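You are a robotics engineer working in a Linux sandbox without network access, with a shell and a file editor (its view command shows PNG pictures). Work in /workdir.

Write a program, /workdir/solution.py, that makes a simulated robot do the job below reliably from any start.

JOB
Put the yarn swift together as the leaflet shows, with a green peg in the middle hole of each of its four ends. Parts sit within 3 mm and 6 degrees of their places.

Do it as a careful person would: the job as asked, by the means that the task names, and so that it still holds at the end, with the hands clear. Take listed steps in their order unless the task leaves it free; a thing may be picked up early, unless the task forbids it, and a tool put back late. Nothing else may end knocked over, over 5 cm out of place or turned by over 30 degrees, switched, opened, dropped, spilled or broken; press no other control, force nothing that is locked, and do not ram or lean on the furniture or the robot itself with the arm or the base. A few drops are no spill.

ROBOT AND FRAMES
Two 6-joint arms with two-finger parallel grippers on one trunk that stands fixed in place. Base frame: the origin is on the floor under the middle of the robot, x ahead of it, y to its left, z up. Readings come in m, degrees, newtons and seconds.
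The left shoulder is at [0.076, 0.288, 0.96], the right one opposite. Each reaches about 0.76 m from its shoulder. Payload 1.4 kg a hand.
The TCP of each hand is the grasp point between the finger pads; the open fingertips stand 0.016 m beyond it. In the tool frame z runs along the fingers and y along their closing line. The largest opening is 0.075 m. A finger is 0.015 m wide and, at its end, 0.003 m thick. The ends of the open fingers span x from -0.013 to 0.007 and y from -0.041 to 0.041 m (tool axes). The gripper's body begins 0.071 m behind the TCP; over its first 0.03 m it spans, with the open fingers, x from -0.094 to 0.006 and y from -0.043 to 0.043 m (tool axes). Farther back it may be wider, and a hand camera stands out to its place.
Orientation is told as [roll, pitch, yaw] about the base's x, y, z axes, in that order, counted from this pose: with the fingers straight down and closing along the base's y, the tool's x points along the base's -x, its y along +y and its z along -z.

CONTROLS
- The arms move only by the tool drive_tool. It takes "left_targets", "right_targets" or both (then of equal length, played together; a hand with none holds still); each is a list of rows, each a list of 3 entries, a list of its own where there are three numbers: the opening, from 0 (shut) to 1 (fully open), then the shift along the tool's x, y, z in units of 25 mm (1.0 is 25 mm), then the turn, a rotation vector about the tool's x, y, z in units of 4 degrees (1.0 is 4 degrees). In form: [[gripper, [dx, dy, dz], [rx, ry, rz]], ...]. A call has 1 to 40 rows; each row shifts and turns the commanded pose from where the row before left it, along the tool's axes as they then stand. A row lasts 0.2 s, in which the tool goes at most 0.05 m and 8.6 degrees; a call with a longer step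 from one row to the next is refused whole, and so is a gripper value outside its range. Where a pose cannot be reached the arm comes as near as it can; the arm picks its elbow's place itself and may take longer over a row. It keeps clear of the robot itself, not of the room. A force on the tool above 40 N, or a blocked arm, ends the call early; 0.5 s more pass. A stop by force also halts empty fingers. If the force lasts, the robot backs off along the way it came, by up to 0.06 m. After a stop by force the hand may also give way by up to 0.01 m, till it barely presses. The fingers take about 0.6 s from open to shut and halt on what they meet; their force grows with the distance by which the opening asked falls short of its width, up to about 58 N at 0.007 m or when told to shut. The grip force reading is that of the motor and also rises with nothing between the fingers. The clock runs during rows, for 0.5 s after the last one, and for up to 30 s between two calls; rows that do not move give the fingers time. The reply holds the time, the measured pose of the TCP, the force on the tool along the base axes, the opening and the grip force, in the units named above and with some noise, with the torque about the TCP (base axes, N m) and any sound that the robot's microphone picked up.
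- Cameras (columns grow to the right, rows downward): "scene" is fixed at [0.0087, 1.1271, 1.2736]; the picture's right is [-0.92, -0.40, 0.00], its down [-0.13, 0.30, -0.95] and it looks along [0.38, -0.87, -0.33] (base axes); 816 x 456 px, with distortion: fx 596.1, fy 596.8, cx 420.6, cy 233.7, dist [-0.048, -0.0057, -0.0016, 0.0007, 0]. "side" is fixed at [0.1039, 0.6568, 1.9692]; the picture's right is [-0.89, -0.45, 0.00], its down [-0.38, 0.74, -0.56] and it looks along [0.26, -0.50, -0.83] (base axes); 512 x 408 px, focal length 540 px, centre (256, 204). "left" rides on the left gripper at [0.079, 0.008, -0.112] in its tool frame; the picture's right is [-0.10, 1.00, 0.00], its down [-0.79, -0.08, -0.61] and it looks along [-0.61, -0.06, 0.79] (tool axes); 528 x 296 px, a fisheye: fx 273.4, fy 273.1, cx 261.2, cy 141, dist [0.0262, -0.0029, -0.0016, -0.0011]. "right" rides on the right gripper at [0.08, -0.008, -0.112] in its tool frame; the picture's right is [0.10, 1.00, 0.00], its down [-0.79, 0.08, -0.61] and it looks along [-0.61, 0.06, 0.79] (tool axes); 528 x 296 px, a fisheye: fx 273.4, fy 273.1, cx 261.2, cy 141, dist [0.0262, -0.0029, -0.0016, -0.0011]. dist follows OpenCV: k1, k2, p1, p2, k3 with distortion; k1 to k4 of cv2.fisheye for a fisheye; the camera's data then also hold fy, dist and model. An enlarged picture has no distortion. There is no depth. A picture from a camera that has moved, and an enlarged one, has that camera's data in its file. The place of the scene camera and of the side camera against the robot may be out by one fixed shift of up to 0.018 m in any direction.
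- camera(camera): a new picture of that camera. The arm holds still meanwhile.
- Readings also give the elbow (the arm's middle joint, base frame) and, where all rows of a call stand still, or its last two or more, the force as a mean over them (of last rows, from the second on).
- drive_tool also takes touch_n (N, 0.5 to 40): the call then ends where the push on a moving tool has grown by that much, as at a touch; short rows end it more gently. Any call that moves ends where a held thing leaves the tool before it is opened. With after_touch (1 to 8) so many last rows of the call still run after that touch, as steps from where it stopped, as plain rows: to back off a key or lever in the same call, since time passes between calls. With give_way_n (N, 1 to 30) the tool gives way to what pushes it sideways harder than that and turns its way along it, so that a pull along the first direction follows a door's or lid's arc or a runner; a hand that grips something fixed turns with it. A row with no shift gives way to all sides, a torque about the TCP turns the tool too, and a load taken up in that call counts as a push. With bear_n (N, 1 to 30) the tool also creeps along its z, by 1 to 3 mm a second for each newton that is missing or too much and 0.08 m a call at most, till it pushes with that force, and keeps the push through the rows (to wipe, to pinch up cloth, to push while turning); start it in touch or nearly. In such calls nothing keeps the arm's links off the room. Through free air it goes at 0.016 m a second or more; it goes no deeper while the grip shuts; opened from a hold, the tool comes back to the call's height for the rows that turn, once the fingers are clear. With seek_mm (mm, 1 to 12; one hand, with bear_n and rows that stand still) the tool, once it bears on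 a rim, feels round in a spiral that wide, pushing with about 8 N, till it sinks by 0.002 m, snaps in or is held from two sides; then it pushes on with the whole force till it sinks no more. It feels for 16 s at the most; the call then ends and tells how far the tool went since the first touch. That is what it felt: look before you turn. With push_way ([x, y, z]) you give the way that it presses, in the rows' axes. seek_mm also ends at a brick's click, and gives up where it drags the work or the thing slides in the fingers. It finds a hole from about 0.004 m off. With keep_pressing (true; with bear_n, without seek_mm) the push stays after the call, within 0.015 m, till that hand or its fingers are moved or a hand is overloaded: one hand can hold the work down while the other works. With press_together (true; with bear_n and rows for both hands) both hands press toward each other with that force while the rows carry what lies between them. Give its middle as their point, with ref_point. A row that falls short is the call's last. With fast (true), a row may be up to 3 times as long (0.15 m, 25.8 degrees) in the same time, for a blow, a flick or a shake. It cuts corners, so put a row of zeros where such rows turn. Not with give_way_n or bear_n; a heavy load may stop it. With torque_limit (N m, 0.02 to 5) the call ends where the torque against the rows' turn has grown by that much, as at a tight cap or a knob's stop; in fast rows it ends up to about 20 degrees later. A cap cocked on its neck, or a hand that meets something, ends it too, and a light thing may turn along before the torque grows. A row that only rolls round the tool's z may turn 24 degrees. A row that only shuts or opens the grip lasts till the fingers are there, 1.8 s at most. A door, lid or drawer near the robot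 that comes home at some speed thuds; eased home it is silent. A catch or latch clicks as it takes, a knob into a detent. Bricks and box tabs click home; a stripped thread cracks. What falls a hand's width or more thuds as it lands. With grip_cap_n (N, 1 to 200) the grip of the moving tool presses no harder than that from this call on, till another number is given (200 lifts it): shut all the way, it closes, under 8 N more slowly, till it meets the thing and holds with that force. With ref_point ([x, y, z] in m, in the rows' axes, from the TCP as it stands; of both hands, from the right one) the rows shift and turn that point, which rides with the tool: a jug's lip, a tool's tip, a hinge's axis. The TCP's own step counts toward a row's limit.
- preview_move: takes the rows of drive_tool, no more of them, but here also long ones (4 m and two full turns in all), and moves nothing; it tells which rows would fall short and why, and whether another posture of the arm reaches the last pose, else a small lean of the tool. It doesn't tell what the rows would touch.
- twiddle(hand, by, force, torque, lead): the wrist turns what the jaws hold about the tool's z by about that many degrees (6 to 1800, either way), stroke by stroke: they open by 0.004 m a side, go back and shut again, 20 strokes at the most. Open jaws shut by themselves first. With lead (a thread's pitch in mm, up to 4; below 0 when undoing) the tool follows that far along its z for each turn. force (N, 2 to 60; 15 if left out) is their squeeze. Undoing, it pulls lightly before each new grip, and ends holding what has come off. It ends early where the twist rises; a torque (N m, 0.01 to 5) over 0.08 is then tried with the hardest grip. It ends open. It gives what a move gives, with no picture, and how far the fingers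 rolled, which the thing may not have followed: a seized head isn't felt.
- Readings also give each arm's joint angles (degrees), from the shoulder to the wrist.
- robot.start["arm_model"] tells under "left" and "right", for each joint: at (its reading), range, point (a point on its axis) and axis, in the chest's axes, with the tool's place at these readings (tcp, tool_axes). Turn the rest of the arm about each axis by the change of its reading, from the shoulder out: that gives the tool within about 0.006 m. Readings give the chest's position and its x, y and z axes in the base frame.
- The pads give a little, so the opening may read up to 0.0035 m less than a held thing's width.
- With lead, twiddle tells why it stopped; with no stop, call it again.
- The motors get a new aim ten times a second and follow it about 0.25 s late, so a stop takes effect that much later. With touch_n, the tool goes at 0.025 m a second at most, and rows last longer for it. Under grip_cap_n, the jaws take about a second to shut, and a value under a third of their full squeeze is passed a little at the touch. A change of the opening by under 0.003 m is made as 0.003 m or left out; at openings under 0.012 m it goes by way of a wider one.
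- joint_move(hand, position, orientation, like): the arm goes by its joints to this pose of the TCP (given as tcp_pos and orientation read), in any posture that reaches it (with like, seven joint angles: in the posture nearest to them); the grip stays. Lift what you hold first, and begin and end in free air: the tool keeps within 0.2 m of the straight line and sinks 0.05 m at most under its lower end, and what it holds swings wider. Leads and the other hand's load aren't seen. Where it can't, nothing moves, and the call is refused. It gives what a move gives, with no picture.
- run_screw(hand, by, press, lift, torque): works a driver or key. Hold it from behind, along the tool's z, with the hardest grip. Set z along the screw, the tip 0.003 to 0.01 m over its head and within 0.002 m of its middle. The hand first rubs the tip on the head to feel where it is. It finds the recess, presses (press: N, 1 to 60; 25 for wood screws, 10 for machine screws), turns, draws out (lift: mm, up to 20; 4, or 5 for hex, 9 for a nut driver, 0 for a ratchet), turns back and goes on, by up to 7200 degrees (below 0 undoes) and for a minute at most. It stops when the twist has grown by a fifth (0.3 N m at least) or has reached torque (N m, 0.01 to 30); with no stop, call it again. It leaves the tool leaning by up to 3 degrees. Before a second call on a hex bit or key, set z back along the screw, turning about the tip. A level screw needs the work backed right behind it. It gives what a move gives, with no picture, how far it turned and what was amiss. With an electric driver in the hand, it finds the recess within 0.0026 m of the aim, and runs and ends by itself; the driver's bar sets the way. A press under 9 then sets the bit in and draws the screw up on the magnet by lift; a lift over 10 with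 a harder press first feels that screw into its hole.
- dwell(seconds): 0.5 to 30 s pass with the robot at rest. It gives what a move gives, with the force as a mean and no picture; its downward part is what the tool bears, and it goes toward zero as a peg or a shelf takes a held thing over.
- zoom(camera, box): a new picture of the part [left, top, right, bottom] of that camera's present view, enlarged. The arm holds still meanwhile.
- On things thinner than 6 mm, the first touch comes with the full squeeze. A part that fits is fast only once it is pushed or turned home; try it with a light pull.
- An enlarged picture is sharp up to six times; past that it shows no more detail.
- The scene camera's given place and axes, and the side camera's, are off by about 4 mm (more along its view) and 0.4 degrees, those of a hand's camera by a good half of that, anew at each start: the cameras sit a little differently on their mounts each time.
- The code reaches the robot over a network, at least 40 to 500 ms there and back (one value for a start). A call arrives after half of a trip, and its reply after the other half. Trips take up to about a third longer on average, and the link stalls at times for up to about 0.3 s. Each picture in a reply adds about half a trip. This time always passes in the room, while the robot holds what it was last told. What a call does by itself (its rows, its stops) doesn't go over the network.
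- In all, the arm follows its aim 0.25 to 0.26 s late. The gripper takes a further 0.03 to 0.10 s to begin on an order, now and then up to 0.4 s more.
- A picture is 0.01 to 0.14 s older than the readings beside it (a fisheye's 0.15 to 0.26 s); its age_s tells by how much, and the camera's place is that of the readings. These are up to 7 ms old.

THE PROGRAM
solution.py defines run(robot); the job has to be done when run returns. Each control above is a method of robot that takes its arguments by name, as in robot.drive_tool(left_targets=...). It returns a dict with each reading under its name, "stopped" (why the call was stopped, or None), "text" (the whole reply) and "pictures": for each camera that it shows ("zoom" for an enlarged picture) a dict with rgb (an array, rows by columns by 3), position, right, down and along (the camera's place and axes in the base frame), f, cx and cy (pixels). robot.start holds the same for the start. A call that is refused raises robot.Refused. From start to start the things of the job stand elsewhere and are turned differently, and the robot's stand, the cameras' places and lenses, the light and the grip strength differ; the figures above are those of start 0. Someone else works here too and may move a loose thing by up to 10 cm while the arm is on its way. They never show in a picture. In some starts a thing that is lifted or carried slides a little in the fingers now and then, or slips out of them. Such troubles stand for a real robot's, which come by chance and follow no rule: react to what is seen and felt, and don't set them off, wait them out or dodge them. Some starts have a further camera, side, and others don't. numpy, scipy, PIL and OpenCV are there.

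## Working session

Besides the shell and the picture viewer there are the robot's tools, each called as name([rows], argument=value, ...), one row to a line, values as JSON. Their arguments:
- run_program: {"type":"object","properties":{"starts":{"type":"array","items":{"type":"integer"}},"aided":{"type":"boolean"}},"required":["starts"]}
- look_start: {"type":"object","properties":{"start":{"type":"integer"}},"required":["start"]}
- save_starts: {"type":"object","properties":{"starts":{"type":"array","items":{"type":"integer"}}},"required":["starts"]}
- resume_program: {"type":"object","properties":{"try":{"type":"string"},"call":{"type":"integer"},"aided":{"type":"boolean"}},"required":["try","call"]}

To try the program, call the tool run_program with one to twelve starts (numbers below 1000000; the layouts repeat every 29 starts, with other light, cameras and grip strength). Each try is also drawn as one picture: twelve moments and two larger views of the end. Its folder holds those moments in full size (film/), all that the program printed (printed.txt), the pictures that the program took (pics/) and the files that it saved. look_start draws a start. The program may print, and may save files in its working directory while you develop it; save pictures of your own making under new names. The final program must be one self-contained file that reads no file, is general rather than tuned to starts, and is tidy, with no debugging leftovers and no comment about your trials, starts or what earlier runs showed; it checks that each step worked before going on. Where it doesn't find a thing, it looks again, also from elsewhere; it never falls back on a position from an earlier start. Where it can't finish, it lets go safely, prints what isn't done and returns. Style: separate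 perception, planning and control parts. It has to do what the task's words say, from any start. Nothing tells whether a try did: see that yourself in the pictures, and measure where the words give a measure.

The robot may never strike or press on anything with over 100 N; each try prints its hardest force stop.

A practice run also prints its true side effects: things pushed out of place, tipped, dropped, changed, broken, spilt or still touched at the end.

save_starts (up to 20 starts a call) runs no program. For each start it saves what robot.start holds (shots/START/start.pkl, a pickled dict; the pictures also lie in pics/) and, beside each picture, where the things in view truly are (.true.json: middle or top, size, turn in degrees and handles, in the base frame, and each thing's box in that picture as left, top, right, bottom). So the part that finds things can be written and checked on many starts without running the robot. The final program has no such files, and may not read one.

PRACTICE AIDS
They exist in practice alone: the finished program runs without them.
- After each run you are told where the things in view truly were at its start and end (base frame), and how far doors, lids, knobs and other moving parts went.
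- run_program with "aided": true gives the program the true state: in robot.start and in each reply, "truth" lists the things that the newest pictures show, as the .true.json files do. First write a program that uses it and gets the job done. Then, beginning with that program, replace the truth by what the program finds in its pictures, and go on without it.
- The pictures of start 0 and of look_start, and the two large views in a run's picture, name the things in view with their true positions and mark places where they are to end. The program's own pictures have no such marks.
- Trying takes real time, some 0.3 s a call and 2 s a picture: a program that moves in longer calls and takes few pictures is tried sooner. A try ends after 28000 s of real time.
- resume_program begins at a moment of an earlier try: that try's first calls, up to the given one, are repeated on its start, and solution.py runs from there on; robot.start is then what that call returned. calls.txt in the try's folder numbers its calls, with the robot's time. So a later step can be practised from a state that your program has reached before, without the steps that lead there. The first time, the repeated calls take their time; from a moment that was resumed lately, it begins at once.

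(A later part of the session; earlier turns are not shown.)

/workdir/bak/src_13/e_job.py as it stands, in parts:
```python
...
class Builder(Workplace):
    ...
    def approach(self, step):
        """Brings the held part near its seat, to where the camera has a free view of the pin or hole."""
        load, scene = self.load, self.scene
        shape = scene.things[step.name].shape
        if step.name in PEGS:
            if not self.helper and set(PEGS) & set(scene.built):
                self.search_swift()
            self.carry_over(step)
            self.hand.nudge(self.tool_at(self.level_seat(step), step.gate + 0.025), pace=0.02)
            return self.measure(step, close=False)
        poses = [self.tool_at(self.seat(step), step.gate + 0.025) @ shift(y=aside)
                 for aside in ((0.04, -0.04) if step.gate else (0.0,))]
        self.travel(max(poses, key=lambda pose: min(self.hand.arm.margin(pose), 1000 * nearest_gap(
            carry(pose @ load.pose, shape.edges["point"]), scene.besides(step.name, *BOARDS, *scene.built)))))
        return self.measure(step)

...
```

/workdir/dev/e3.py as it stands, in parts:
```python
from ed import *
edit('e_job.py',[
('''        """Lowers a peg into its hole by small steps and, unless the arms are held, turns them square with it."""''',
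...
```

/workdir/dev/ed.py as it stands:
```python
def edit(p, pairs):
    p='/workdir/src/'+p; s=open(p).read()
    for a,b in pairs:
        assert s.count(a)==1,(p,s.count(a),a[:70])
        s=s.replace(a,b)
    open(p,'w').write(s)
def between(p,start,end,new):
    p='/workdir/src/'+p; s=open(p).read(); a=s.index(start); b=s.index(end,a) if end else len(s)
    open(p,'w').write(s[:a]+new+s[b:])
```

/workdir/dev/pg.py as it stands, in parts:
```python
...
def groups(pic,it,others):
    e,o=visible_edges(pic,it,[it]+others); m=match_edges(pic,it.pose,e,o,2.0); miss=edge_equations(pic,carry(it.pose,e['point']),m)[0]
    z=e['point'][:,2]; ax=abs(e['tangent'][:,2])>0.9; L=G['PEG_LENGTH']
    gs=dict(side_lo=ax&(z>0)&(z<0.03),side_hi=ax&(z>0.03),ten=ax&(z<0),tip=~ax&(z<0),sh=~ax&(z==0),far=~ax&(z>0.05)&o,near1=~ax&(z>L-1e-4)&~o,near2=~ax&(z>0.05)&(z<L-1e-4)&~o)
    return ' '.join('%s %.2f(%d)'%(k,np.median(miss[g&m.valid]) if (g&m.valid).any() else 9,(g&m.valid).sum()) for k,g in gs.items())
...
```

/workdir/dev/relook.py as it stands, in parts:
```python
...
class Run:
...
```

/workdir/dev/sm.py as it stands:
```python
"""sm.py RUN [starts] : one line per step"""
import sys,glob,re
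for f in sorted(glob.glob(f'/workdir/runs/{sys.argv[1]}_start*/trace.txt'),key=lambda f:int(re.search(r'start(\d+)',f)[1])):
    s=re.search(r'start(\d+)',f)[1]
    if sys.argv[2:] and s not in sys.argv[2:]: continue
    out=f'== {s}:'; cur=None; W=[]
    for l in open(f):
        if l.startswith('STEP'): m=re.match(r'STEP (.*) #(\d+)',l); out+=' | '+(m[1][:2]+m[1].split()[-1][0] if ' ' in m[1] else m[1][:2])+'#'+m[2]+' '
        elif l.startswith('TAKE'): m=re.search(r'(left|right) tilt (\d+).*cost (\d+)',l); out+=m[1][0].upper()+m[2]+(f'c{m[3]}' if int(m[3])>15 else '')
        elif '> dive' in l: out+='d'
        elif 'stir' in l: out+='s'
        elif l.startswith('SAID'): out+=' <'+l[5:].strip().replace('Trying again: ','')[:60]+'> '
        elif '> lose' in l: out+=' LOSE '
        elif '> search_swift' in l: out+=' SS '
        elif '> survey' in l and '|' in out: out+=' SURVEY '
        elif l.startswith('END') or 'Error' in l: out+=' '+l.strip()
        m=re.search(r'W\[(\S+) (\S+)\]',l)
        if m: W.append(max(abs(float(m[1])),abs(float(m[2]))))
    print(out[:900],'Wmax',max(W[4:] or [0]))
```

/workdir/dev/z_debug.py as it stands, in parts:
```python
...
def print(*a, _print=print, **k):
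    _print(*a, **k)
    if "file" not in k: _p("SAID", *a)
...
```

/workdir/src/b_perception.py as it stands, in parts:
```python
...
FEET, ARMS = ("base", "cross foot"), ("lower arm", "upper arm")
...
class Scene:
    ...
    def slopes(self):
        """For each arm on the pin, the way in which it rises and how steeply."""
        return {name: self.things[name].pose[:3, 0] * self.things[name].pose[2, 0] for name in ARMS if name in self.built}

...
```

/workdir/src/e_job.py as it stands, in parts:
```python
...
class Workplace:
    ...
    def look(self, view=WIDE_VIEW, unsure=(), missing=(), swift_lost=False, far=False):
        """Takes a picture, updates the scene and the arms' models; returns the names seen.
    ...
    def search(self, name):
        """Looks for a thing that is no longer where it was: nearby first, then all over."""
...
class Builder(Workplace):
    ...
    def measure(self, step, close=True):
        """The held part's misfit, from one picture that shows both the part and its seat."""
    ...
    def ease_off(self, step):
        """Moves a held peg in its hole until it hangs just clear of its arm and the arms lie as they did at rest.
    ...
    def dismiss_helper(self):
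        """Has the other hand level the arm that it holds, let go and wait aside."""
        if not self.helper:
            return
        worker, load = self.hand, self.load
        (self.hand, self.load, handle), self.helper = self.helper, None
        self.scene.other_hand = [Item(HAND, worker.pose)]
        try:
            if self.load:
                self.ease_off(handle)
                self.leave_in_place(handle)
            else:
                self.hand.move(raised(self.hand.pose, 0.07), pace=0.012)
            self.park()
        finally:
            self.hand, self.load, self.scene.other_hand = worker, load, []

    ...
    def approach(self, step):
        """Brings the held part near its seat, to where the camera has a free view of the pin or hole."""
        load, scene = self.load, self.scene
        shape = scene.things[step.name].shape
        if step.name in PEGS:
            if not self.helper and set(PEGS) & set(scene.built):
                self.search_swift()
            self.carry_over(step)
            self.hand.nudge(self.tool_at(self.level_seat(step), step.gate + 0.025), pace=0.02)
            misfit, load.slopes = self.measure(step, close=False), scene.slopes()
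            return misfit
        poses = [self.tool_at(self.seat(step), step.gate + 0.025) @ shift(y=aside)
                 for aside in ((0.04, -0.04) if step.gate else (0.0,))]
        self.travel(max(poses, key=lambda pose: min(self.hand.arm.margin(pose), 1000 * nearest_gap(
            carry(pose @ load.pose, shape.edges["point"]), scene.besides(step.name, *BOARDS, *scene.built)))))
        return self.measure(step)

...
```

run_program(starts=[87,92,101,105,116,117,118,119,120,121,122,123], aided=true)

```text
start 87: the program ran to its end; ended at 613 s after 405 calls; force stops 0; side effects: none; picture: runs/054_start87/film.png
truly, at the start (base frame, m): swift base middle [0.494, -0.008, 0.77], turned -12.0 degrees; dark cross foot middle [0.486, 0.196, 0.763], turned -14.0 degrees; bearing disc middle [0.653, -0.287, 0.752], turned -36.0 degrees; swift arm middle [0.505, 0.273, 0.763], turned -14.0 degrees; swift arm middle [0.524, 0.351, 0.763], turned -14.0 degrees; green yarn peg middle [0.411, -0.324, 0.798], turned -84.0 degrees; green yarn peg middle [0.421, -0.423, 0.798], turned -84.0 degrees; green yarn peg middle [0.51, -0.313, 0.798], turned -84.0 degrees; green yarn peg middle [0.521, -0.412, 0.798], turned -84.0 degrees; closet door middle [0.377, -0.766, 1.056], slid to 0.88 (shut 0.0, open 0.88); swift bar board middle [0.505, 0.273, 0.747], turned -104.0 degrees; swift peg board middle [0.516, -0.373, 0.752], turned -84.0 degrees
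truly, at the end (base frame, m): swift base middle [0.453, -0.095, 0.77], turned -89.0 degrees; dark cross foot middle [0.453, -0.094, 0.749], turned 0.0 degrees; bearing disc middle [0.453, -0.094, 0.764], turned 25.0 degrees; swift arm middle [0.453, -0.095, 0.779], turned -89.0 degrees; swift arm middle [0.454, -0.095, 0.779], turned 0.0 degrees; green yarn peg middle [0.349, -0.095, 0.822], turned -43.0 degrees; green yarn peg middle [0.454, -0.2, 0.822], turned -56.0 degrees; green yarn peg middle [0.452, 0.01, 0.822], turned -52.0 degrees; green yarn peg middle [0.558, -0.094, 0.822], turned -7.0 degrees; swift bar board middle [0.505, 0.273, 0.747], turned -104.0 degrees; swift peg board middle [0.514, -0.373, 0.752], turned -84.0 degrees; closet door middle [0.377, -0.766, 1.056], slid to 0.88 (shut 0.0, open 0.88)
truly, parts that move: closet door slides from 0 (shut) to 880 (open) mm: 880 at the start, 880 to 880 on the way, 880 at the end
The yarn swift is together.

start 92: the program ran to its end; ended at 688 s after 433 calls; force stops 0; side effects: none; picture: runs/054_start92/film.png
truly, at the start (base frame, m): swift base middle [0.483, -0.217, 0.77], turned -175.0 degrees; dark cross foot middle [0.481, 0.141, 0.763], turned -7.0 degrees; bearing disc middle [0.761, -0.443, 0.746], turned 76.0 degrees; swift arm middle [0.491, 0.221, 0.763], turned -7.0 degrees; swift arm middle [0.5, 0.3, 0.763], turned -7.0 degrees; green yarn peg middle [0.396, -0.332, 0.798], turned -93.0 degrees; green yarn peg middle [0.39, -0.432, 0.798], turned -93.0 degrees; green yarn peg middle [0.496, -0.337, 0.798], turned -93.0 degrees; green yarn peg middle [0.49, -0.437, 0.798], turned -93.0 degrees; swift bar board middle [0.491, 0.221, 0.747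], turned -97.0 degrees; swift peg board middle [0.493, -0.397, 0.752], turned -93.0 degrees
truly, at the end (base frame, m): swift base middle [0.433, -0.06, 0.77], turned -165.0 degrees; dark cross foot middle [0.432, -0.06, 0.749], turned -75.0 degrees; bearing disc middle [0.432, -0.06, 0.764], turned 135.0 degrees; swift arm middle [0.433, -0.06, 0.779], turned 15.0 degrees; swift arm middle [0.433, -0.06, 0.779], turned -75.0 degrees; green yarn peg middle [0.407, 0.041, 0.822], turned -48.0 degrees; green yarn peg middle [0.331, -0.087, 0.822], turned -34.0 degrees; green yarn peg middle [0.535, -0.034, 0.822], turned -66.0 degrees; green yarn peg middle [0.46, -0.162, 0.822], turned -64.0 degrees; swift peg board middle [0.492, -0.397, 0.752], turned -93.0 degrees; swift bar board middle [0.491, 0.221, 0.747], turned -97.0 degrees
truly, parts that move: closet door slides from 0 (shut) to 880 (open) mm: 880 at the start, 880 to 880 on the way, 880 at the end
The yarn swift is together.

start 101: the program ran to its end; ended at 617 s after 430 calls; force stops 0; side effects: none; picture: runs/054_start101/film.png
truly, at the start (base frame, m): swift base middle [0.497, 0.041, 0.77], turned -12.0 degrees; dark cross foot middle [0.495, 0.349, 0.763], turned 2.0 degrees; bearing disc middle [0.669, -0.235, 0.752], turned -48.0 degrees; swift arm middle [0.492, 0.429, 0.763], turned 2.0 degrees; swift arm middle [0.489, 0.509, 0.763], turned 2.0 degrees; green yarn peg middle [0.41, -0.138, 0.798], turned -92.0 degrees; green yarn peg middle [0.407, -0.238, 0.798], turned -92.0 degrees; green yarn peg middle [0.51, -0.141, 0.798], turned -92.0 degrees; green yarn peg middle [0.507, -0.241, 0.798], turned -92.0 degrees; closet door middle [0.377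, -0.616, 1.056], slid to 0.88 (shut 0.0, open 0.88); swift bar board middle [0.492, 0.429, 0.747], turned -88.0 degrees; swift peg board middle [0.508, -0.201, 0.752], turned -92.0 degrees
truly, at the end (base frame, m): swift base middle [0.435, 0.05, 0.77], turned -44.0 degrees; dark cross foot middle [0.435, 0.05, 0.749], turned 46.0 degrees; bearing disc middle [0.435, 0.05, 0.764], turned 59.0 degrees; swift arm middle [0.434, 0.049, 0.779], turned -45.0 degrees; swift arm middle [0.434, 0.049, 0.779], turned 44.0 degrees; green yarn peg middle [0.51, 0.122, 0.822], turned -34.0 degrees; green yarn peg middle [0.359, -0.023, 0.822], turned -57.0 degrees; green yarn peg middle [0.36, 0.124, 0.822], turned -44.0 degrees; green yarn peg middle [0.509, -0.024, 0.822], turned -58.0 degrees; closet door middle [0.377, -0.616, 1.056], slid to 0.88 (shut 0.0, open 0.88); swift bar board middle [0.492, 0.429, 0.747], turned -88.0 degrees; swift peg board middle [0.506, -0.201, 0.752], turned -92.0 degrees
truly, parts that move: closet door slides from 0 (shut) to 880 (open) mm: 880 at the start, 880 to 880 on the way, 880 at the end
The yarn swift is together.

start 105: the program ran to its end; ended at 746 s after 470 calls; force stops 0; side effects: none; picture: runs/054_start105/film.png
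truly, at the start (base frame, m): swift base middle [0.512, 0.088, 0.77], turned 123.0 degrees; dark cross foot middle [0.465, 0.332, 0.763], turned 4.0 degrees; bearing disc middle [0.548, -0.249, 0.752], turned 4.0 degrees; swift arm middle [0.459, 0.412, 0.763], turned 4.0 degrees; swift arm middle [0.454, 0.491, 0.763], turned 4.0 degrees; green yarn peg middle [0.373, -0.153, 0.798], turned -96.0 degrees; green yarn peg middle [0.362, -0.252, 0.798], turned -96.0 degrees; green yarn peg middle [0.473, -0.164, 0.798], turned -96.0 degrees; green yarn peg middle [0.462, -0.263, 0.798], turned -96.0 degrees; swift peg board middle [0.466, -0.223, 0.752], turned -96.0 degrees; swift bar board middle [0.459, 0.412, 0.747], turned -86.0 degrees; closet door middle [0.327, -0.616, 1.056], slid to 0.88 (shut 0.0, open 0.88)
truly, at the end (base frame, m): swift base middle [0.407, 0.051, 0.77], turned 120.0 degrees; dark cross foot middle [0.407, 0.051, 0.749], turned 30.0 degrees; bearing disc middle [0.407, 0.051, 0.764], turned 33.0 degrees; swift arm middle [0.407, 0.051, 0.779], turned -60.0 degrees; swift arm middle [0.407, 0.052, 0.779], turned 30.0 degrees; green yarn peg middle [0.354, 0.142, 0.822], turned -68.0 degrees; green yarn peg middle [0.46, -0.039, 0.822], turned -81.0 degrees; green yarn peg middle [0.498, 0.105, 0.822], turned -51.0 degrees; green yarn peg middle [0.316, -0.001, 0.822], turned -51.0 degrees; closet door middle [0.327, -0.616, 1.056], slid to 0.88 (shut 0.0, open 0.88); swift bar board middle [0.459, 0.412, 0.747], turned -86.0 degrees; swift peg board middle [0.465, -0.224, 0.752], turned -96.0 degrees
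truly, parts that move: closet door slides from 0 (shut) to 880 (open) mm: 880 at the start, 880 to 880 on the way, 880 at the end
The yarn swift is together.

start 116: the program ran to its end; ended at 747 s after 452 calls; force stops 0; side effects: none; picture: runs/054_start116/film.png
truly, at the start (base frame, m): swift base middle [0.494, -0.008, 0.77], turned -12.0 degrees; dark cross foot middle [0.486, 0.196, 0.763], turned -14.0 degrees; bearing disc middle [0.653, -0.287, 0.752], turned -36.0 degrees; swift arm middle [0.505, 0.273, 0.763], turned -14.0 degrees; swift arm middle [0.524, 0.351, 0.763], turned -14.0 degrees; green yarn peg middle [0.411, -0.324, 0.798], turned -84.0 degrees; green yarn peg middle [0.421, -0.423, 0.798], turned -84.0 degrees; green yarn peg middle [0.51, -0.313, 0.798], turned -84.0 degrees; green yarn peg middle [0.521, -0.412, 0.798], turned -84.0 degrees; closet door middle [0.377, -0.766, 1.056], slid to 0.88 (shut 0.0, open 0.88); swift bar board middle [0.505, 0.273, 0.747], turned -104.0 degrees; swift peg board middle [0.516, -0.373, 0.752], turned -84.0 degrees
truly, at the end (base frame, m): swift base middle [0.453, -0.029, 0.77], turned 0.0 degrees; dark cross foot middle [0.453, -0.029, 0.749], turned -90.0 degrees; bearing disc middle [0.453, -0.029, 0.764], turned 24.0 degrees; swift arm middle [0.453, -0.029, 0.779], turned 1.0 degrees; swift arm middle [0.453, -0.03, 0.779], turned -89.0 degrees; green yarn peg middle [0.348, -0.032, 0.822], turned -39.0 degrees; green yarn peg middle [0.455, -0.134, 0.822], turned -56.0 degrees; green yarn peg middle [0.45, 0.075, 0.822], turned -56.0 degrees; green yarn peg middle [0.558, -0.027, 0.822], turned -21.0 degrees; swift bar board middle [0.505,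 0.273, 0.747], turned -104.0 degrees; swift peg board middle [0.515, -0.372, 0.752], turned -84.0 degrees
truly, parts that move: closet door slides from 0 (shut) to 880 (open) mm: 880 at the start, 880 to 880 on the way, 880 at the end
Trying again: the base is not where it was.
The yarn swift is together.

start 117: the program ran to its end; ended at 614 s after 381 calls; force stops 0; side effects: none; picture: runs/054_start117/film.png
truly, at the start (base frame, m): swift base middle [0.441, -0.059, 0.77], turned 149.0 degrees; dark cross foot middle [0.459, 0.229, 0.763], turned 2.0 degrees; bearing disc middle [0.55, -0.354, 0.752], turned -74.0 degrees; swift arm middle [0.539, 0.32, 0.763], turned 6.0 degrees; swift arm middle [0.453, 0.388, 0.763], turned 2.0 degrees; green yarn peg middle [0.354, -0.231, 0.798], turned -98.0 degrees; green yarn peg middle [0.34, -0.33, 0.798], turned -98.0 degrees; green yarn peg middle [0.453, -0.245, 0.798], turned -98.0 degrees; green yarn peg middle [0.439, -0.344, 0.798], turned -98.0 degrees; closet door middle [0.327, -0.716, 1.056], slid to 0.88 (shut 0.0, open 0.88); swift bar board middle [0.456, 0.309, 0.747], turned -88.0 degrees; swift peg board middle [0.444, -0.305, 0.752], turned -98.0 degrees
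truly, at the end (base frame, m): swift base middle [0.391, -0.008, 0.77], turned 105.0 degrees; dark cross foot middle [0.392, -0.007, 0.749], turned 15.0 degrees; bearing disc middle [0.391, -0.008, 0.764], turned -39.0 degrees; swift arm middle [0.391, -0.008, 0.779], turned -75.0 degrees; swift arm middle [0.391, -0.008, 0.779], turned 15.0 degrees; green yarn peg middle [0.363, 0.093, 0.822], turned -62.0 degrees; green yarn peg middle [0.418, -0.109, 0.822], turned -63.0 degrees; green yarn peg middle [0.492, 0.019, 0.822], turned -65.0 degrees; green yarn peg middle [0.29, -0.035, 0.822], turned -36.0 degrees; swift peg board middle [0.443, -0.306, 0.752], turned -98.0 degrees; swift bar board middle [0.456, 0.309, 0.747], turned -88.0 degrees; closet door middle [0.327, -0.716, 1.056], slid to 0.88 (shut 0.0, open 0.88)
truly, parts that move: closet door slides from 0 (shut) to 880 (open) mm: 880 at the start, 880 to 880 on the way, 880 at the end
The yarn swift is together.

start 118: the program ran to its end; ended at 639 s after 386 calls; force stops 0; side effects: none; picture: runs/054_start118/film.png
truly, at the start (base frame, m): swift base middle [0.541, 0.052, 0.77], turned 13.0 degrees; dark cross foot middle [0.491, 0.337, 0.763], turned 1.0 degrees; bearing disc middle [0.57, -0.18, 0.752], turned 65.0 degrees; swift arm middle [0.49, 0.417, 0.763], turned 1.0 degrees; swift arm middle [0.488, 0.497, 0.763], turned 1.0 degrees; green yarn peg middle [0.402, -0.13, 0.798], turned -91.0 degrees; green yarn peg middle [0.4, -0.23, 0.798], turned -91.0 degrees; green yarn peg middle [0.502, -0.132, 0.798], turned -91.0 degrees; green yarn peg middle [0.5, -0.232, 0.798], turned -91.0 degrees; closet door middle [0.377, -0.616, 1.056], slid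 to 0.88 (shut 0.0, open 0.88); swift bar board middle [0.49, 0.417, 0.747], turned -89.0 degrees
truly, at the end (base frame, m): swift base middle [0.423, 0.056, 0.77], turned -45.0 degrees; dark cross foot middle [0.424, 0.056, 0.749], turned 45.0 degrees; bearing disc middle [0.424, 0.056, 0.764], turned 113.0 degrees; swift arm middle [0.423, 0.056, 0.779], turned -46.0 degrees; swift arm middle [0.423, 0.056, 0.779], turned 44.0 degrees; green yarn peg middle [0.498, 0.13, 0.822], turned -61.0 degrees; green yarn peg middle [0.348, -0.017, 0.822], turned -61.0 degrees; green yarn peg middle [0.35, 0.131, 0.822], turned -59.0 degrees; green yarn peg middle [0.496, -0.019, 0.822], turned -75.0 degrees; closet door middle [0.377, -0.616, 1.056], slid to 0.88 (shut 0.0, open 0.88); swift bar board middle [0.49, 0.418, 0.747], turned -89.0 degrees; swift peg board middle [0.499, -0.192, 0.752], turned -91.0 degrees
truly, parts that move: closet door slides from 0 (shut) to 880 (open) mm: 880 at the start, 880 to 880 on the way, 880 at the end
The yarn swift is together.

start 119: the program ran to its end; ended at 606 s after 424 calls; force stops 0; side effects: none; picture: runs/054_start119/film.png
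truly, at the start (base frame, m): swift base middle [0.546, 0.168, 0.77], turned 5.0 degrees; dark cross foot middle [0.529, 0.28, 0.763], turned 5.0 degrees; bearing disc middle [0.647, -0.143, 0.752], turned -78.0 degrees; swift arm middle [0.522, 0.36, 0.763], turned 5.0 degrees; swift arm middle [0.514, 0.44, 0.763], turned 5.0 degrees; green yarn peg middle [0.406, -0.197, 0.798], turned -80.0 degrees; green yarn peg middle [0.423, -0.295, 0.798], turned -80.0 degrees; green yarn peg middle [0.505, -0.18, 0.798], turned -80.0 degrees; green yarn peg middle [0.522, -0.278, 0.798], turned -80.0 degrees; closet door middle [0.377, -0.666, 1.056], slid to 0.88 (shut 0.0, open 0.88); swift bar board middle [0.522, 0.36, 0.747], turned -85.0 degrees; swift peg board middle [0.515, -0.239, 0.752], turned -80.0 degrees
truly, at the end (base frame, m): swift base middle [0.452, 0.031, 0.77], turned -60.0 degrees; dark cross foot middle [0.452, 0.031, 0.749], turned 30.0 degrees; bearing disc middle [0.452, 0.031, 0.764], turned 11.0 degrees; swift arm middle [0.452, 0.032, 0.779], turned -60.0 degrees; swift arm middle [0.452, 0.032, 0.779], turned 30.0 degrees; green yarn peg middle [0.543, 0.085, 0.822], turned -83.0 degrees; green yarn peg middle [0.361, -0.021, 0.822], turned -37.0 degrees; green yarn peg middle [0.399, 0.122, 0.822], turned -51.0 degrees; green yarn peg middle [0.505, -0.059, 0.822], turned -48.0 degrees; closet door middle [0.377, -0.666, 1.056], slid to 0.88 (shut 0.0, open 0.88); swift bar board middle [0.522, 0.36, 0.747], turned -85.0 degrees; swift peg board middle [0.513, -0.239, 0.752], turned -80.0 degrees
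truly, parts that move: closet door slides from 0 (shut) to 880 (open) mm: 880 at the start, 880 to 880 on the way, 880 at the end
Trying again: the base is not where it was.
The yarn swift is together.

start 120: the program ran to its end; ended at 662 s after 423 calls; force stops 0; side effects: none; picture: runs/054_start120/film.png
truly, at the start (base frame, m): swift base middle [0.535, 0.044, 0.77], turned 62.0 degrees; dark cross foot middle [0.581, 0.25, 0.763], turned 6.0 degrees; bearing disc middle [0.692, -0.359, 0.752], turned -99.0 degrees; swift arm middle [0.572, 0.329, 0.763], turned 6.0 degrees; swift arm middle [0.563, 0.409, 0.763], turned 6.0 degrees; green yarn peg middle [0.448, -0.261, 0.798], turned -89.0 degrees; green yarn peg middle [0.45, -0.361, 0.798], turned -89.0 degrees; green yarn peg middle [0.548, -0.26, 0.798], turned -89.0 degrees; green yarn peg middle [0.55, -0.36, 0.798], turned -89.0 degrees; closet door middle [0.427, -0.716, 1.056], slid to 0.88 (shut 0.0, open 0.88); swift bar board middle [0.572, 0.329, 0.747], turned -84.0 degrees; swift peg board middle [0.549, -0.32, 0.752], turned -89.0 degrees
truly, at the end (base frame, m): swift base middle [0.507, -0.047, 0.77], turned 0.0 degrees; dark cross foot middle [0.507, -0.047, 0.749], turned -90.0 degrees; bearing disc middle [0.508, -0.047, 0.764], turned -114.0 degrees; swift arm middle [0.507, -0.047, 0.779], turned 0.0 degrees; swift arm middle [0.507, -0.048, 0.779], turned -90.0 degrees; green yarn peg middle [0.402, -0.048, 0.822], turned -31.0 degrees; green yarn peg middle [0.508, -0.152, 0.822], turned -70.0 degrees; green yarn peg middle [0.506, 0.057, 0.822], turned -9.0 degrees; green yarn peg middle [0.612, -0.047, 0.822], turned -12.0 degrees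; swift peg board middle [0.547, -0.32, 0.752], turned -89.0 degrees; closet door middle [0.427, -0.716, 1.056], slid to 0.88 (shut 0.0, open 0.88); swift bar board middle [0.572, 0.329, 0.747], turned -84.0 degrees
truly, parts that move: closet door slides from 0 (shut) to 880 (open) mm: 880 at the start, 880 to 880 on the way, 880 at the end
The yarn swift is together.

start 121: the program ran to its end; ended at 705 s after 407 calls; force stops 0; side effects: none; picture: runs/054_start121/film.png
truly, at the start (base frame, m): swift base middle [0.483, -0.217, 0.77], turned -175.0 degrees; dark cross foot middle [0.481, 0.141, 0.763], turned -7.0 degrees; bearing disc middle [0.76, -0.444, 0.746], turned 76.0 degrees; swift arm middle [0.491, 0.221, 0.763], turned -7.0 degrees; swift arm middle [0.5, 0.3, 0.763], turned -7.0 degrees; green yarn peg middle [0.396, -0.332, 0.798], turned -93.0 degrees; green yarn peg middle [0.39, -0.432, 0.798], turned -93.0 degrees; green yarn peg middle [0.496, -0.338, 0.798], turned -93.0 degrees; green yarn peg middle [0.49, -0.437, 0.798], turned -93.0 degrees; swift bar board middle [0.491, 0.221, 0.747], turned -97.0 degrees; closet door middle [0.377, -0.816, 1.056], slid to 0.88 (shut 0.0, open 0.88)
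truly, at the end (base frame, m): swift base middle [0.434, -0.061, 0.77], turned -165.0 degrees; dark cross foot middle [0.434, -0.061, 0.749], turned -75.0 degrees; bearing disc middle [0.434, -0.06, 0.764], turned 136.0 degrees; swift arm middle [0.434, -0.061, 0.779], turned 15.0 degrees; swift arm middle [0.434, -0.061, 0.779], turned -75.0 degrees; green yarn peg middle [0.406, 0.04, 0.822], turned -50.0 degrees; green yarn peg middle [0.333, -0.088, 0.822], turned -33.0 degrees; green yarn peg middle [0.536, -0.033, 0.822], turned -65.0 degrees; green yarn peg middle [0.462, -0.162, 0.822], turned -63.0 degrees; swift peg board middle [0.491, -0.398, 0.752], turned -93.0 degrees; swift bar board middle [0.491, 0.221, 0.747], turned -97.0 degrees
truly, parts that move: closet door slides from 0 (shut) to 880 (open) mm: 880 at the start, 880 to 880 on the way, 880 at the end
The yarn swift is together.

start 122: the program ran to its end; ended at 519 s after 344 calls; force stops 0; side effects: none; picture: runs/054_start122/film.png
truly, at the start (base frame, m): swift base middle [0.49, 0.051, 0.77], turned -37.0 degrees; dark cross foot middle [0.444, 0.331, 0.763], turned -11.0 degrees; bearing disc middle [0.582, -0.154, 0.752], turned -4.0 degrees; swift arm middle [0.458, 0.409, 0.763], turned -11.0 degrees; swift arm middle [0.473, 0.488, 0.763], turned -11.0 degrees; green yarn peg middle [0.344, -0.16, 0.798], turned -90.0 degrees; green yarn peg middle [0.345, -0.26, 0.798], turned -90.0 degrees; green yarn peg middle [0.444, -0.159, 0.798], turned -90.0 degrees; green yarn peg middle [0.445, -0.259, 0.798], turned -90.0 degrees; swift peg board middle [0.445, -0.219, 0.752], turned -90.0 degrees; swift bar board middle [0.458, 0.409, 0.747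], turned -101.0 degrees
truly, at the end (base frame, m): swift base middle [0.392, 0.046, 0.77], turned -59.0 degrees; dark cross foot middle [0.392, 0.046, 0.749], turned 31.0 degrees; bearing disc middle [0.392, 0.047, 0.764], turned 91.0 degrees; swift arm middle [0.392, 0.047, 0.779], turned -59.0 degrees; swift arm middle [0.392, 0.047, 0.779], turned 31.0 degrees; green yarn peg middle [0.482, 0.101, 0.822], turned 1.0 degrees; green yarn peg middle [0.447, -0.043, 0.822], turned -75.0 degrees; green yarn peg middle [0.338, 0.137, 0.822], turned -44.0 degrees; green yarn peg middle [0.302, -0.007, 0.822], turned -60.0 degrees; closet door middle [0.327, -0.616, 1.056], slid to 0.88 (shut 0.0, open 0.88); swift bar board middle [0.459, 0.409, 0.747], turned -101.0 degrees; swift peg board middle [0.443, -0.22, 0.752], turned -90.0 degrees
truly, parts that move: closet door slides from 0 (shut) to 880 (open) mm: 880 at the start, 880 to 880 on the way, 880 at the end
The yarn swift is together.

start 123: the program ran to its end; ended at 598 s after 403 calls; force stops 0; side effects: none; picture: runs/054_start123/film.png
truly, at the start (base frame, m): swift base middle [0.494, 0.075, 0.77], turned 46.0 degrees; dark cross foot middle [0.4, 0.28, 0.763], turned 5.0 degrees; bearing disc middle [0.521, -0.293, 0.752], turned 179.0 degrees; swift arm middle [0.393, 0.36, 0.763], turned 5.0 degrees; swift arm middle [0.385, 0.44, 0.763], turned 5.0 degrees; green yarn peg middle [0.315, -0.208, 0.798], turned -87.0 degrees; green yarn peg middle [0.32, -0.308, 0.798], turned -87.0 degrees; green yarn peg middle [0.415, -0.203, 0.798], turned -87.0 degrees; green yarn peg middle [0.42, -0.303, 0.798], turned -87.0 degrees; swift peg board middle [0.418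, -0.263, 0.752], turned -87.0 degrees; swift bar board middle [0.393, 0.36, 0.747], turned -85.0 degrees
truly, at the end (base frame, m): swift base middle [0.347, 0.014, 0.77], turned 60.0 degrees; dark cross foot middle [0.347, 0.014, 0.749], turned -30.0 degrees; bearing disc middle [0.347, 0.014, 0.764], turned 150.0 degrees; swift arm middle [0.346, 0.014, 0.779], turned -119.0 degrees; swift arm middle [0.346, 0.014, 0.779], turned -29.0 degrees; green yarn peg middle [0.397, 0.106, 0.822], turned -3.0 degrees; green yarn peg middle [0.296, -0.079, 0.822], turned -7.0 degrees; green yarn peg middle [0.254, 0.065, 0.822], turned -20.0 degrees; green yarn peg middle [0.438, -0.037, 0.822], turned -52.0 degrees; swift bar board middle [0.393, 0.36, 0.747], turned -85.0 degrees; closet door middle [0.277, -0.666, 1.056], slid to 0.88 (shut 0.0, open 0.88); swift peg board middle [0.416, -0.264, 0.752], turned -87.0 degrees
truly, parts that move: closet door slides from 0 (shut) to 880 (open) mm: 880 at the start, 880 to 880 on the way, 880 at the end
The yarn swift is together.
```

```bash
cd /workdir; cp -r src bak/src_14; python3 dev/sm.py 054 | cut -c1-330; cat > dev/t79.py <<'E'
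"""t79.py RUN... : ease_off: looks needed and last state"""
import sys,glob,re
for f in sorted(sum([glob.glob(f'/workdir/runs/{a}_start*') for a in sys.argv[1:]],[])):
    out=[];on=False
    for l in open(f+'/trace.txt'):
        if '> ease_off' in l: on=True;n=0;last=''
        elif on and l.startswith('  #'):
            n+=1;last=l
        elif on and ('let_go' in l or 'SAID' in l):
            on=False; h=re.search(r' h(-?[\d.]+).* l([\d.]+) ',last); d=re.search(r'dt(\[.*?\])',last)
            out.append('%d:%s%s'%(n,'h%s l%s'%h.groups() if h else '?',d[1] if d else ''))
    print(f[-3:],' | '.join(out))
E
python3 dev/t79.py 054; cd dev; python3 t68.py 054 | grep -v "dy0$\|dy1$"
```

```text
== 87: | ba#15 L25 | crf#42 L25d | di#84 R28c61d | loa#119 L25dsd | upa#161 L25d | sep#187 R20 | thp#226 R35L20 | fip#289 R35L42 | fop#348 R20L20 <The yarn swift is together.>  END real 1178s cpu 96s calls 405 Wmax 5.0
== 92: | ba#21 R15 | crf#44 L25d | di#81  LOSE  LOSE R42R15c20d | loa#153 L25d | upa#186 L15ds | fop#223 R20 | thp#264 R28L42 | sep#321 R20L42 | fip#372 R20L20 <The yarn swift is together.>  END real 1253s cpu 113s calls 433 Wmax 6.0
== 101: | ba#15 L15 | crf#35 L15d | di#64  LOSE R42L22c21d | loa#121 L15d | upa#150 L15d | fop#180 L35 | sep#242 R42c38L35 | thp#290 R20L20 | fip#351 R28L20 | fip#405 R28 <The yarn swift is together.>  END real 1222s cpu 118s calls 430 Wmax 8.0
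== 105: | ba#12 L15 | crf#31 L15d | di#66 R15c21d | loa#97 L15d | upa#129 L15ds | sep#162 R28 | fop#257 R42c18L42 | thp#314 R20L20 | fip#371 R20L20 <The yarn swift is together.>  END real 1553s cpu 121s calls 470 Wmax 6.0
== 116: | ba#15 L15 LOSE  <the base is not where it was.> R25 | crf#43 L15d | di#71 R28c56d | loa#108 L15ds | upa#153 L25d | thp#181 R28 | fop#253 R35L20 | sep#316 R35L42 | fip#377 R20L20 <The yarn swift is together.>  END real 1550s cpu 112s calls 452 Wmax 4.0
== 117: | ba#12 L15 | crf#31 L15ds | di#65 R15c20d | loa#102 L15d | upa#128 L15d | fop#152 R20 | thp#208 R28L42 | sep#261 R20L20 | fip#326 R20L28 <The yarn swift is together.>  END real 1149s cpu 102s calls 381 Wmax 8.0
== 118: | ba#12 L15 | crf#31 L15d | di#66 R22c30d | loa#99 L15ds | upa#130 L15d | thp#164 L28 | fip#222 R42c33L35 | sep#280 R20L20 | fop#329 R28L20 <The yarn swift is together.>  END real 1267s cpu 95s calls 386 Wmax 6.0
== 119: | ba#15 L15 LOSE  <the base is not where it was.> L15 | crf#42 L15d | di#69  LOSE R42L15c19d | loa#122 L15d | upa#153 L25d | fip#179 R28 | sep#231 R42c28L42 | thp#306 R20L20 | fop#357 R20L28 <The yarn swift is together.>  END real 1197s cpu 117s calls 424 Wmax 3.0
== 120: | ba#21 R25 | crf#42 L35d | di#70  LOSE R47c26L28c22d | loa#123 L25ds | upa#155 L35d | fop#179 R35 | sep#238 R35L20 | thp#305 R42c18L42 | fip#364 R20L28 <The yarn swift is together.>  END real 1352s cpu 100s calls 423 Wmax 8.0
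== 121: | ba#21 R15 | crf#40 L15d | di#72  LOSE  LOSE R42R15c20d | loa#138 L25ds | upa#171 L25d | fop#203 R20 | sep#240 R28L42 | thp#297 R20L42 | fip#350 R20L20 <The yarn swift is together.>  END real 1224s cpu 103s calls 407 Wmax 3.0
== 122: | ba#12 L15 | crf#31 L15d | di#58 R28c32d | loa#93 L15d | upa#121 L15d | sep#147 R28 | thp#186 R42c19L42 | fip#234 R20L20 | fop#291 R20L20 <The yarn swift is together.>  END real 1079s cpu 96s calls 344 Wmax 5.0
== 123: | ba#12 R25 | crf#39 L15d | di#67 R15c21d | loa#98 L15d | upa#128 L15d | fip#166 R28 | sep#221 R42L10 | thp#279 R20L20 | fop#334 R20L20 <The yarn swift is together.>  END real 1160s cpu 107s calls 403 Wmax 3.0
101 9:h0.4 l2.0[-0.12 -0.16] | 2:h1.7 l0.8[0.09 0.00] | 2:h0.8 l0.3[-0.10 0.07] | 1:h-0.1 l0.2[-0.11 0.01] | 1:h0.2 l0.3[-0.03 -0.03]
105 8:h3.0 l1.2[-0.01 -0.15] | 1:h0.4 l0.3[-0.02 -0.01] | 4:h0.5 l0.8[0.05 0.15] | 1:h-2.6 l5.8[0.00 0.04]
116 10:h0.3 l1.9[0.68 0.17] | 1:h0.2 l0.3[-0.02 -0.01] | 1:h-0.0 l0.7[0.06 0.05] | 1:h-1.0 l1.1[0.11 0.06]
117 10:h2.7 l2.0[0.28 -0.11] | 1:h0.1 l0.3[0.04 0.00] | 1:h0.6 l0.4[0.04 0.07] | 1:h-1.0 l2.9[0.02 0.05]
118 8:h0.5 l1.7[-0.00 0.04] | 2:h-0.4 l1.6[-0.03 0.11] | 1:h-0.1 l1.0[-0.02 -0.05] | 1:h0.4 l0.4[-0.02 0.02]
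119 10:h2.8 l2.3[0.35 -0.13] | 1:h-0.0 l0.3[-0.02 -0.02] | 1:h1.3 l0.1[-0.02 -0.04] | 1:h1.0 l0.2[-0.05 0.01]
120 10:h1.3 l3.7[0.63 -0.07] | 4:h0.4 l1.0[0.10 0.02] | 1:h-0.1 l1.8[0.03 0.10] | 1:h0.1 l0.6[-0.01 -0.04]
121 2:h0.6 l0.5[-0.04 -0.13] | 2:h0.7 l0.9[0.04 0.01] | 1:h0.4 l0.9[-0.05 0.05] | 2:h1.3 l0.3[0.04 0.01]
122 2:h0.8 l0.4[0.12 -0.10] | 1:h-0.8 l1.4[-0.02 0.06] | 1:h0.2 l0.3[-0.09 0.04] | 2:h0.5 l0.3[-0.08 0.12]
123 9:h2.6 l2.1[0.01 9.00] | 1:h0.6 l0.5[0.03 -0.05] | 2:h1.1 l0.5[0.09 0.02] | 2:h1.6 l0.4[0.04 0.02]
t87 1:h1.2 l0.4[0.06 0.02] | 3:h-0.1 l0.1[0.02 -0.14] | 1:h-0.3 l1.3[-0.11 -0.02] | 1:h1.6 l0.5[-0.06 -0.05]
t92 4:h0.2 l0.2[-0.07 -0.01] | 1:h0.1 l0.6[-0.00 -0.07] | 1:h-2.1 l5.0[-0.01 0.09] | 1:h0.6 l2.0[0.12 0.04]
54_start101
   #240 l n1 z[-1] own-1.0 t[0 1] dy20
54_start105
54_start116
   #251 r n1 z[1] own1.0 t[0 2] dy17
54_start117
   #206 r n1 z[4] own4.0 t[0 0] dy2
54_start118
54_start119
   #229 r n1 z[4] own4.0 t[0 0] dy2
54_start120
   #235 r n1 z[2] own2.0 t[0 6] dy7
54_start121
54_start122
54_start123
   #219 r n1 z[4] own4.0 t[0 0] dy9
054_start87
054_start92
```

```bash
cd /workdir; for s in 120 116 117; do echo "== $s"; awk '/^STEP .* peg/{c++} c==1' runs/054_start$s/trace.txt | grep -v "nudge err\|jaw" | cut -c1-140 | tail -n +6; done
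```

```text
== 120
  #190 r p293 p399 p499 up99 W[4 2] h10.0 m[176.5 -266.8] l1.1 t0.0 above9.8 dt[9.00 -0.02]
  #193 r p497 ft99 lo99 ba81 up99 W[3 3] h43.7 m[1.1 0.6] l0.2 t0.0 above44.7 dt[-0.34 0.36]
   > plug_in
  #194 r p499 up99 W[4 2] h43.7 m[0.5 1.9] l0.0 t0.0 above44.3 dt[9.00 -0.11]
  #196 r p499 up99 W[5 1] h25.1 m[-0.0 -0.1] l0.5 t0.0 above25.7 dt[9.00 -0.15]
  #198 r p498 up99 W[4 1] h19.3 m[0.5 0.6] l0.2 t0.0 above19.7 dt[9.00 -0.14] spin-1.0
  #200 r p497 up99 W[5 1] h18.4 m[0.6 0.5] l0.2 t0.0 above18.8 dt[9.00 -0.16] spin-1.0
  #202 r p498 up99 W[5 0] h13.0 m[-0.4 -0.1] l0.2 t0.0 above13.4 dt[9.00 -0.16]
  #204 r p499 up99 W[5 0] h13.5 m[0.3 -0.1] l0.1 t0.0 above13.8 dt[9.00 -0.23]
  #206 r p499 up99 W[5 1] h12.2 m[0.3 -0.0] l0.2 t0.0 above12.6 dt[9.00 -0.19]
  #208 r p499 up99 W[5 0] h8.2 m[-0.3 -0.1] l0.1 t0.0 above8.5 dt[9.00 -0.21]
  #210 r p499 up99 W[4 1] h5.3 m[-0.3 0.0] l0.4 t0.0 above5.7 dt[9.00 -0.18]
  #212 r p499 up99 W[4 2] h3.2 m[-0.4 -0.1] l0.3 t0.0 above3.8 dt[9.00 -0.12]
  #214 r p499 up99 W[4 1] h-0.0 m[-0.3 -0.0] l0.0 t0.0 above0.2 dt[9.00 -0.28]
   > ease_off
  #215 r p494 ft99 lo87 up99 W[4 1] h-0.1 m[-0.2 -0.1] l0.1 t0.0 above0.4 dt[1.19 -0.26]
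  #217 r p479 ft99 lo79 up99 W[4 1] h0.9 m[-2.4 -0.2] l3.0 t0.0 above1.5 dt[0.73 -0.19]
  #219 r p490 ft99 lo99 up99 W[4 1] h1.7 m[-0.1 0.1] l1.9 t0.0 above2.3 dt[1.03 -0.21]
  #221 r p490 ft99 lo99 up99 W[4 1] h1.7 m[-0.3 0.1] l2.2 t0.0 above2.5 dt[0.95 -0.12]
  #223 r p488 ft99 lo99 up99 W[4 1] h1.7 m[-0.2 0.2] l2.3 t0.0 above2.3 dt[1.03 -0.27]
  #225 r p484 ft99 lo91 up99 W[4 1] h1.8 m[-0.4 0.2] l2.7 t0.0 above2.3 dt[1.08 -0.32] spin-1.3
  #227 r p482 ft99 lo99 up99 W[4 1] h1.9 m[-0.6 0.3] l3.1 t0.0 above2.5 dt[0.72 -0.27] spin-2.1
  #229 r p482 ft99 lo99 up99 W[4 1] h2.0 m[-0.6 0.3] l3.2 t0.0 above2.8 dt[0.75 -0.16] spin-2.2
  #231 r p482 ft99 lo98 up99 W[4 2] h2.2 m[-1.0 0.3] l3.7 t0.0 above3.2 dt[0.61 -0.02] spin-2.5
  #233 r p490 ft99 lo99 up99 W[4 2] h1.3 m[0.1 0.6] l3.7 t0.0 above2.2 dt[0.63 -0.07] spin-2.5
   > let_go
  #238 r p499 lo99 up99 W[7 2] h0.1 m[-0.2 -0.1] l0.1 t0.0
== 116
  #192 r p299 p394 W[-1 -2] h9.5 m[54.0 -389.9] l0.6 t0.0 above11.3 dt[9.00 9.00]
  #195 r p397 ft99 lo99 up99 W[-0 -2] h42.2 m[1.5 0.6] l0.2 t0.0 above43.0 dt[-0.09 0.70]
   > plug_in
  #196 r p387 up99 W[-1 -2] h42.1 m[1.7 0.5] l0.5 t0.0 above42.9 dt[9.00 -0.02]
  #198 r p390 up99 W[0 -3] h23.0 m[-0.9 0.4] l0.4 t0.0 above23.7 dt[9.00 -0.03]
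  #200 r p393 up99 W[0 -3] h20.6 m[2.6 0.4] l0.2 t0.0 above21.1 dt[9.00 -0.12]
  #202 r p391 up99 W[-0 -2] h19.2 m[-0.1 -0.3] l0.5 t0.0 above19.9 dt[9.00 -0.09]
  #204 r p397 up99 W[-1 -2] h17.3 m[-2.2 -0.9] l1.7 t0.0 above13.8 dt[9.00 -2.40]
  #206 r p393 up99 W[-0 -2] h19.1 m[-1.8 -0.5] l1.5 t0.0 above16.4 dt[9.00 -1.97]
  #208 r p390 up99 W[-1 -2] h18.5 m[1.5 0.6] l0.3 t0.0 above19.5 dt[9.00 0.06]
  #210 r p397 up99 W[-0 -2] h16.8 m[-0.3 -0.3] l0.7 t0.0 above17.8 dt[9.00 0.08]
  #212 r p392 up99 W[-1 -2] h17.8 m[1.1 -0.0] l0.6 t0.0 above18.6 dt[9.00 -0.02]
  #214 r p391 up99 W[-0 -2] h17.2 m[2.2 0.6] l0.4 t0.0 above18.2 dt[9.00 0.10]
  #216 r p396 up99 W[0 -4] h16.6 m[-0.5 0.9] l0.8 t0.0 above17.6 dt[9.00 0.07]
  #218 r p392 up99 W[1 -3] h15.9 m[-0.3 0.3] l0.5 t0.0 above16.7 dt[9.00 0.00]
  #220 r p398 up99 W[1 -4] h14.6 m[-0.1 -0.2] l0.5 t0.0 above15.4 dt[9.00 -0.03]
  #222 r p398 up99 W[0 -3] h12.9 m[0.3 -0.0] l0.4 t0.0 above13.7 dt[9.00 -0.01]
  #224 r p396 up99 W[-0 -3] h9.7 m[-0.1 -0.3] l0.5 t0.0 above10.4 dt[9.00 -0.09]
  #226 r p398 up99 W[1 -3] h4.6 m[-0.2 0.0] l0.3 t0.0 above5.2 dt[9.00 -0.11]
  #228 r p399 up99 W[-0 -3] h3.7 m[0.0 -0.3] l0.4 t0.0 above4.3 dt[9.00 -0.18]
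  #230 r p399 up99 W[-0 -3] h0.1 m[-0.1 0.2] l0.2 t0.0 above0.7 dt[9.00 -0.11]
   > ease_off
  #231 r p398 ft99 lo99 up99 W[-0 -3] h-0.1 m[0.1 0.2] l0.1 t0.0 above0.5 dt[0.08 -0.17]
  #233 r p399 ft99 lo80 up99 W[0 -3] h0.2 m[-0.2 0.0] l0.0 t0.0 above1.0 dt[0.74 -0.19]
  #235 r p382 ft99 lo83 up99 W[0 -4] h1.8 m[-0.0 0.2] l0.6 t0.0 above2.4 dt[0.68 -0.28]
  #237 r p382 ft99 lo77 up99 W[-0 -4] h1.9 m[-0.3 0.2] l1.6 t0.0 above2.5 dt[0.61 -0.29]
  #239 r p396 ft99 lo99 up99 W[0 -4] h1.2 m[-1.1 0.4] l2.3 t0.0 above1.6 dt[0.06 -0.24]
  #241 r p398 ft99 lo75 up99 W[0 -3] h0.5 m[-0.1 0.4] l1.8 t0.0 above1.1 dt[0.68 -0.28]
  #243 r p399 ft99 lo99 up99 W[0 -3] h0.4 m[-0.3 0.3] l1.8 t0.0 above2.1 dt[-0.02 0.46]
  #245 r p396 ft99 lo99 up99 W[-0 -3] h0.4 m[-0.4 0.3] l1.9 t0.0 above1.8 dt[-0.00 0.25]
  #247 r p399 ft99 lo99 up99 W[-0 -2] h0.5 m[-0.4 0.2] l1.8 t0.0 above1.9 dt[0.07 0.28]
  #249 r p398 ft99 lo93 up99 W[-1 -3] h0.3 m[-0.3 0.2] l1.9 t0.0 above1.8 dt[0.68 0.17]
   > let_go
  #253 r p397 lo99 up99 W[-0 -3] h-0.1 m[0.1 -0.1] l0.0 t0.0
== 117
  #163 r p198 p294 p399 p494 W[0 -4] h13.5 m[-65.0 -320.0] l0.4 t0.0 above13.9 dt[9.00 9.00]
  #166 r ba89 p498 ft77 lo88 up99 W[0 -2] h39.6 m[-1.8 -1.0] l1.0 t0.0 above40.2 dt[-0.47 0.21]
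   > plug_in
  #167 r p499 lo99 W[0 -3] h39.5 m[-1.6 -1.1] l1.0 t0.0 above40.0 dt[0.08 9.00]
  #169 r p499 lo99 W[1 -3] h25.6 m[2.1 -0.0] l0.4 t0.0 above26.1 dt[0.14 9.00]
  #171 r p498 lo99 W[0 -3] h17.2 m[-0.1 0.5] l0.4 t0.0 above17.7 dt[0.11 9.00]
  #173 r p498 lo99 W[0 -3] h16.2 m[0.3 -0.2] l0.1 t0.0 above16.5 dt[0.23 9.00]
  #175 r p499 lo99 W[-0 -2] h14.4 m[0.1 0.2] l0.1 t0.0 above14.8 dt[0.16 9.00]
  #177 r ba99 p499 lo99 W[-0 -2] h10.5 m[-0.5 -0.1] l0.3 t0.0 above10.7 dt[0.24 9.00]
  #179 r ba99 p499 lo99 W[0 -2] h8.3 m[-0.5 -0.1] l0.1 t0.0 above8.6 dt[0.21 9.00]
  #181 r ba99 p499 lo99 W[-0 -2] h5.5 m[-0.0 -0.3] l0.2 t0.0 above5.5 dt[0.34 9.00]
  #183 r ba99 p499 lo99 W[1 -3] h3.1 m[-0.2 0.3] l0.3 t0.0 above3.2 dt[0.30 9.00]
  #185 r ba99 p488 lo99 W[0 -3] h0.9 m[0.1 0.0] l0.1 t0.0 above0.9 dt[0.35 9.00]
   > ease_off
  #186 r ba93 p499 ft70 lo87 up99 W[0 -3] h0.9 m[0.1 0.0] l0.2 t0.0 above1.1 dt[0.27 0.07]
  #188 r ba90 p499 ft65 lo87 up99 W[1 -3] h0.3 m[-0.4 -0.1] l0.1 t0.0 above0.7 dt[0.23 0.07]
  #190 r ba93 p499 ft65 lo88 up98 W[1 -3] h1.1 m[-0.4 0.2] l0.4 t0.0 above1.4 dt[0.21 0.01]
  #192 r ba93 p490 ft72 lo89 up99 W[1 -3] h2.0 m[-0.6 -0.0] l0.4 t0.0 above2.4 dt[0.20 -0.02]
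  #194 r ba93 p490 ft65 lo91 up99 W[1 -3] h2.1 m[-0.6 -0.1] l0.4 t0.0 above2.3 dt[0.23 -0.07]
  #196 r ba91 p499 ft72 lo89 up99 W[1 -3] h0.4 m[-0.4 0.1] l0.8 t0.0 above0.7 dt[0.22 -0.10]
  #198 r ba88 p499 ft72 lo95 up99 W[1 -3] h1.0 m[-0.4 0.1] l0.8 t0.0 above1.3 dt[0.25 -0.12]
  #200 r ba94 p498 ft70 lo96 up98 W[1 -3] h1.0 m[-0.2 0.1] l1.3 t0.0 above1.2 dt[0.27 -0.11]
  #202 r ba89 p496 ft79 lo97 up98 W[1 -3] h1.2 m[-0.2 0.1] l1.4 t0.0 above1.4 dt[0.28 -0.12]
  #204 r ba96 p490 ft72 lo99 up97 W[1 -3] h2.7 m[0.0 0.1] l2.0 t0.0 above2.9 dt[0.28 -0.11]
   > let_go
  #208 r ba90 p499 ft92 lo99 up98 W[1 -3] h1.1 m[-0.4 -0.1] l0.3 t0.0
```

```bash
cd /workdir; python3 - <<'E'
import sys; sys.path.insert(0,'dev')
from ed import *
edit('e_job.py',[
('''                if not self.helper:
                    self.ease_off(step)
''',''),
('''            misfit, load.slopes = self.measure(step, close=False), scene.slopes()
            return misfit
''','''            return self.measure(step, close=False)
'''),
])
E
grep -B1 -A1 "l5.8 \|l5.0 " runs/054_start105/trace.txt runs/054_start92/trace.txt | cut -c1-190; cd dev; cat > t80.py <<'E'
from relook import *
import re
for f in sorted(glob.glob('/workdir/runs/054_start*')):
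    R=Run(f); L=open(f+'/trace.txt').read().split('\n'); out=[]
    for i,l in enumerate(L):
        if '> ease_off' in l:
            n=int(re.search(r'#(\d+)',L[i+1])[1]); b,seen,fits,q=R.look(n)
            out.append(' '.join('%.2f'%np.degrees(np.sqrt(b.scene.things[a].doubt[4,4])) if a in seen else '-' for a in ARMS))
    print(f[-3:],' | '.join(out))
E
python3 t80.py
```

```text
runs/054_start105/trace.txt-   > ease_off
runs/054_start105/trace.txt:  #462 l p399 p480 ft99 lo99 up99 W[2 -1] h-2.6 m[4.4 -0.1] l5.8 t0.0 above-2.1 hand[4.8 -0.3 -0.6][-0.4 -5.9 0.2] dt[0.00 0.04]
runs/054_start105/trace.txt-   > let_go
--
runs/054_start92/trace.txt-   > ease_off
runs/054_start92/trace.txt:  #368 l ba93 p379 ft99 lo94 up97 W[3 -0] h-2.1 m[6.0 -0.2] l5.0 t0.0 above-2.0 hand[4.8 -0.2 -0.2][-0.2 -4.9 0.0] dt[-0.01 0.09]
runs/054_start92/trace.txt-   > let_go
101 0.17 0.20 | 0.17 0.10 | 0.19 0.24 | 0.23 0.16 | 0.18 0.18
105 0.20 0.19 | 0.06 0.14 | 0.18 0.15 | 0.21 0.23
116 0.56 0.21 | 0.29 0.11 | 0.07 0.17 | 0.63 0.10
117 0.19 0.17 | 0.06 0.13 | 0.23 0.14 | 0.18 0.21
118 0.20 0.23 | 0.18 0.10 | 0.19 0.23 | 0.71 0.15
119 0.18 0.18 | 0.06 0.11 | 0.09 0.62 | 0.22 0.22
120 1.43 0.20 | 0.27 0.10 | 0.07 0.18 | 0.31 0.08
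121 0.17 0.22 | 0.11 0.06 | 0.15 0.15 | 0.61 0.10
122 0.22 0.17 | 0.06 0.14 | 0.23 0.14 | 0.20 0.22
123 0.28 - | 0.17 0.20 | 0.19 0.17 | 0.36 0.11
t87 0.18 0.17 | 0.09 0.57 | 0.18 0.07 | 0.10 0.83
t92 0.18 0.23 | 0.10 0.06 | 0.15 0.15 | 0.56 0.09
```

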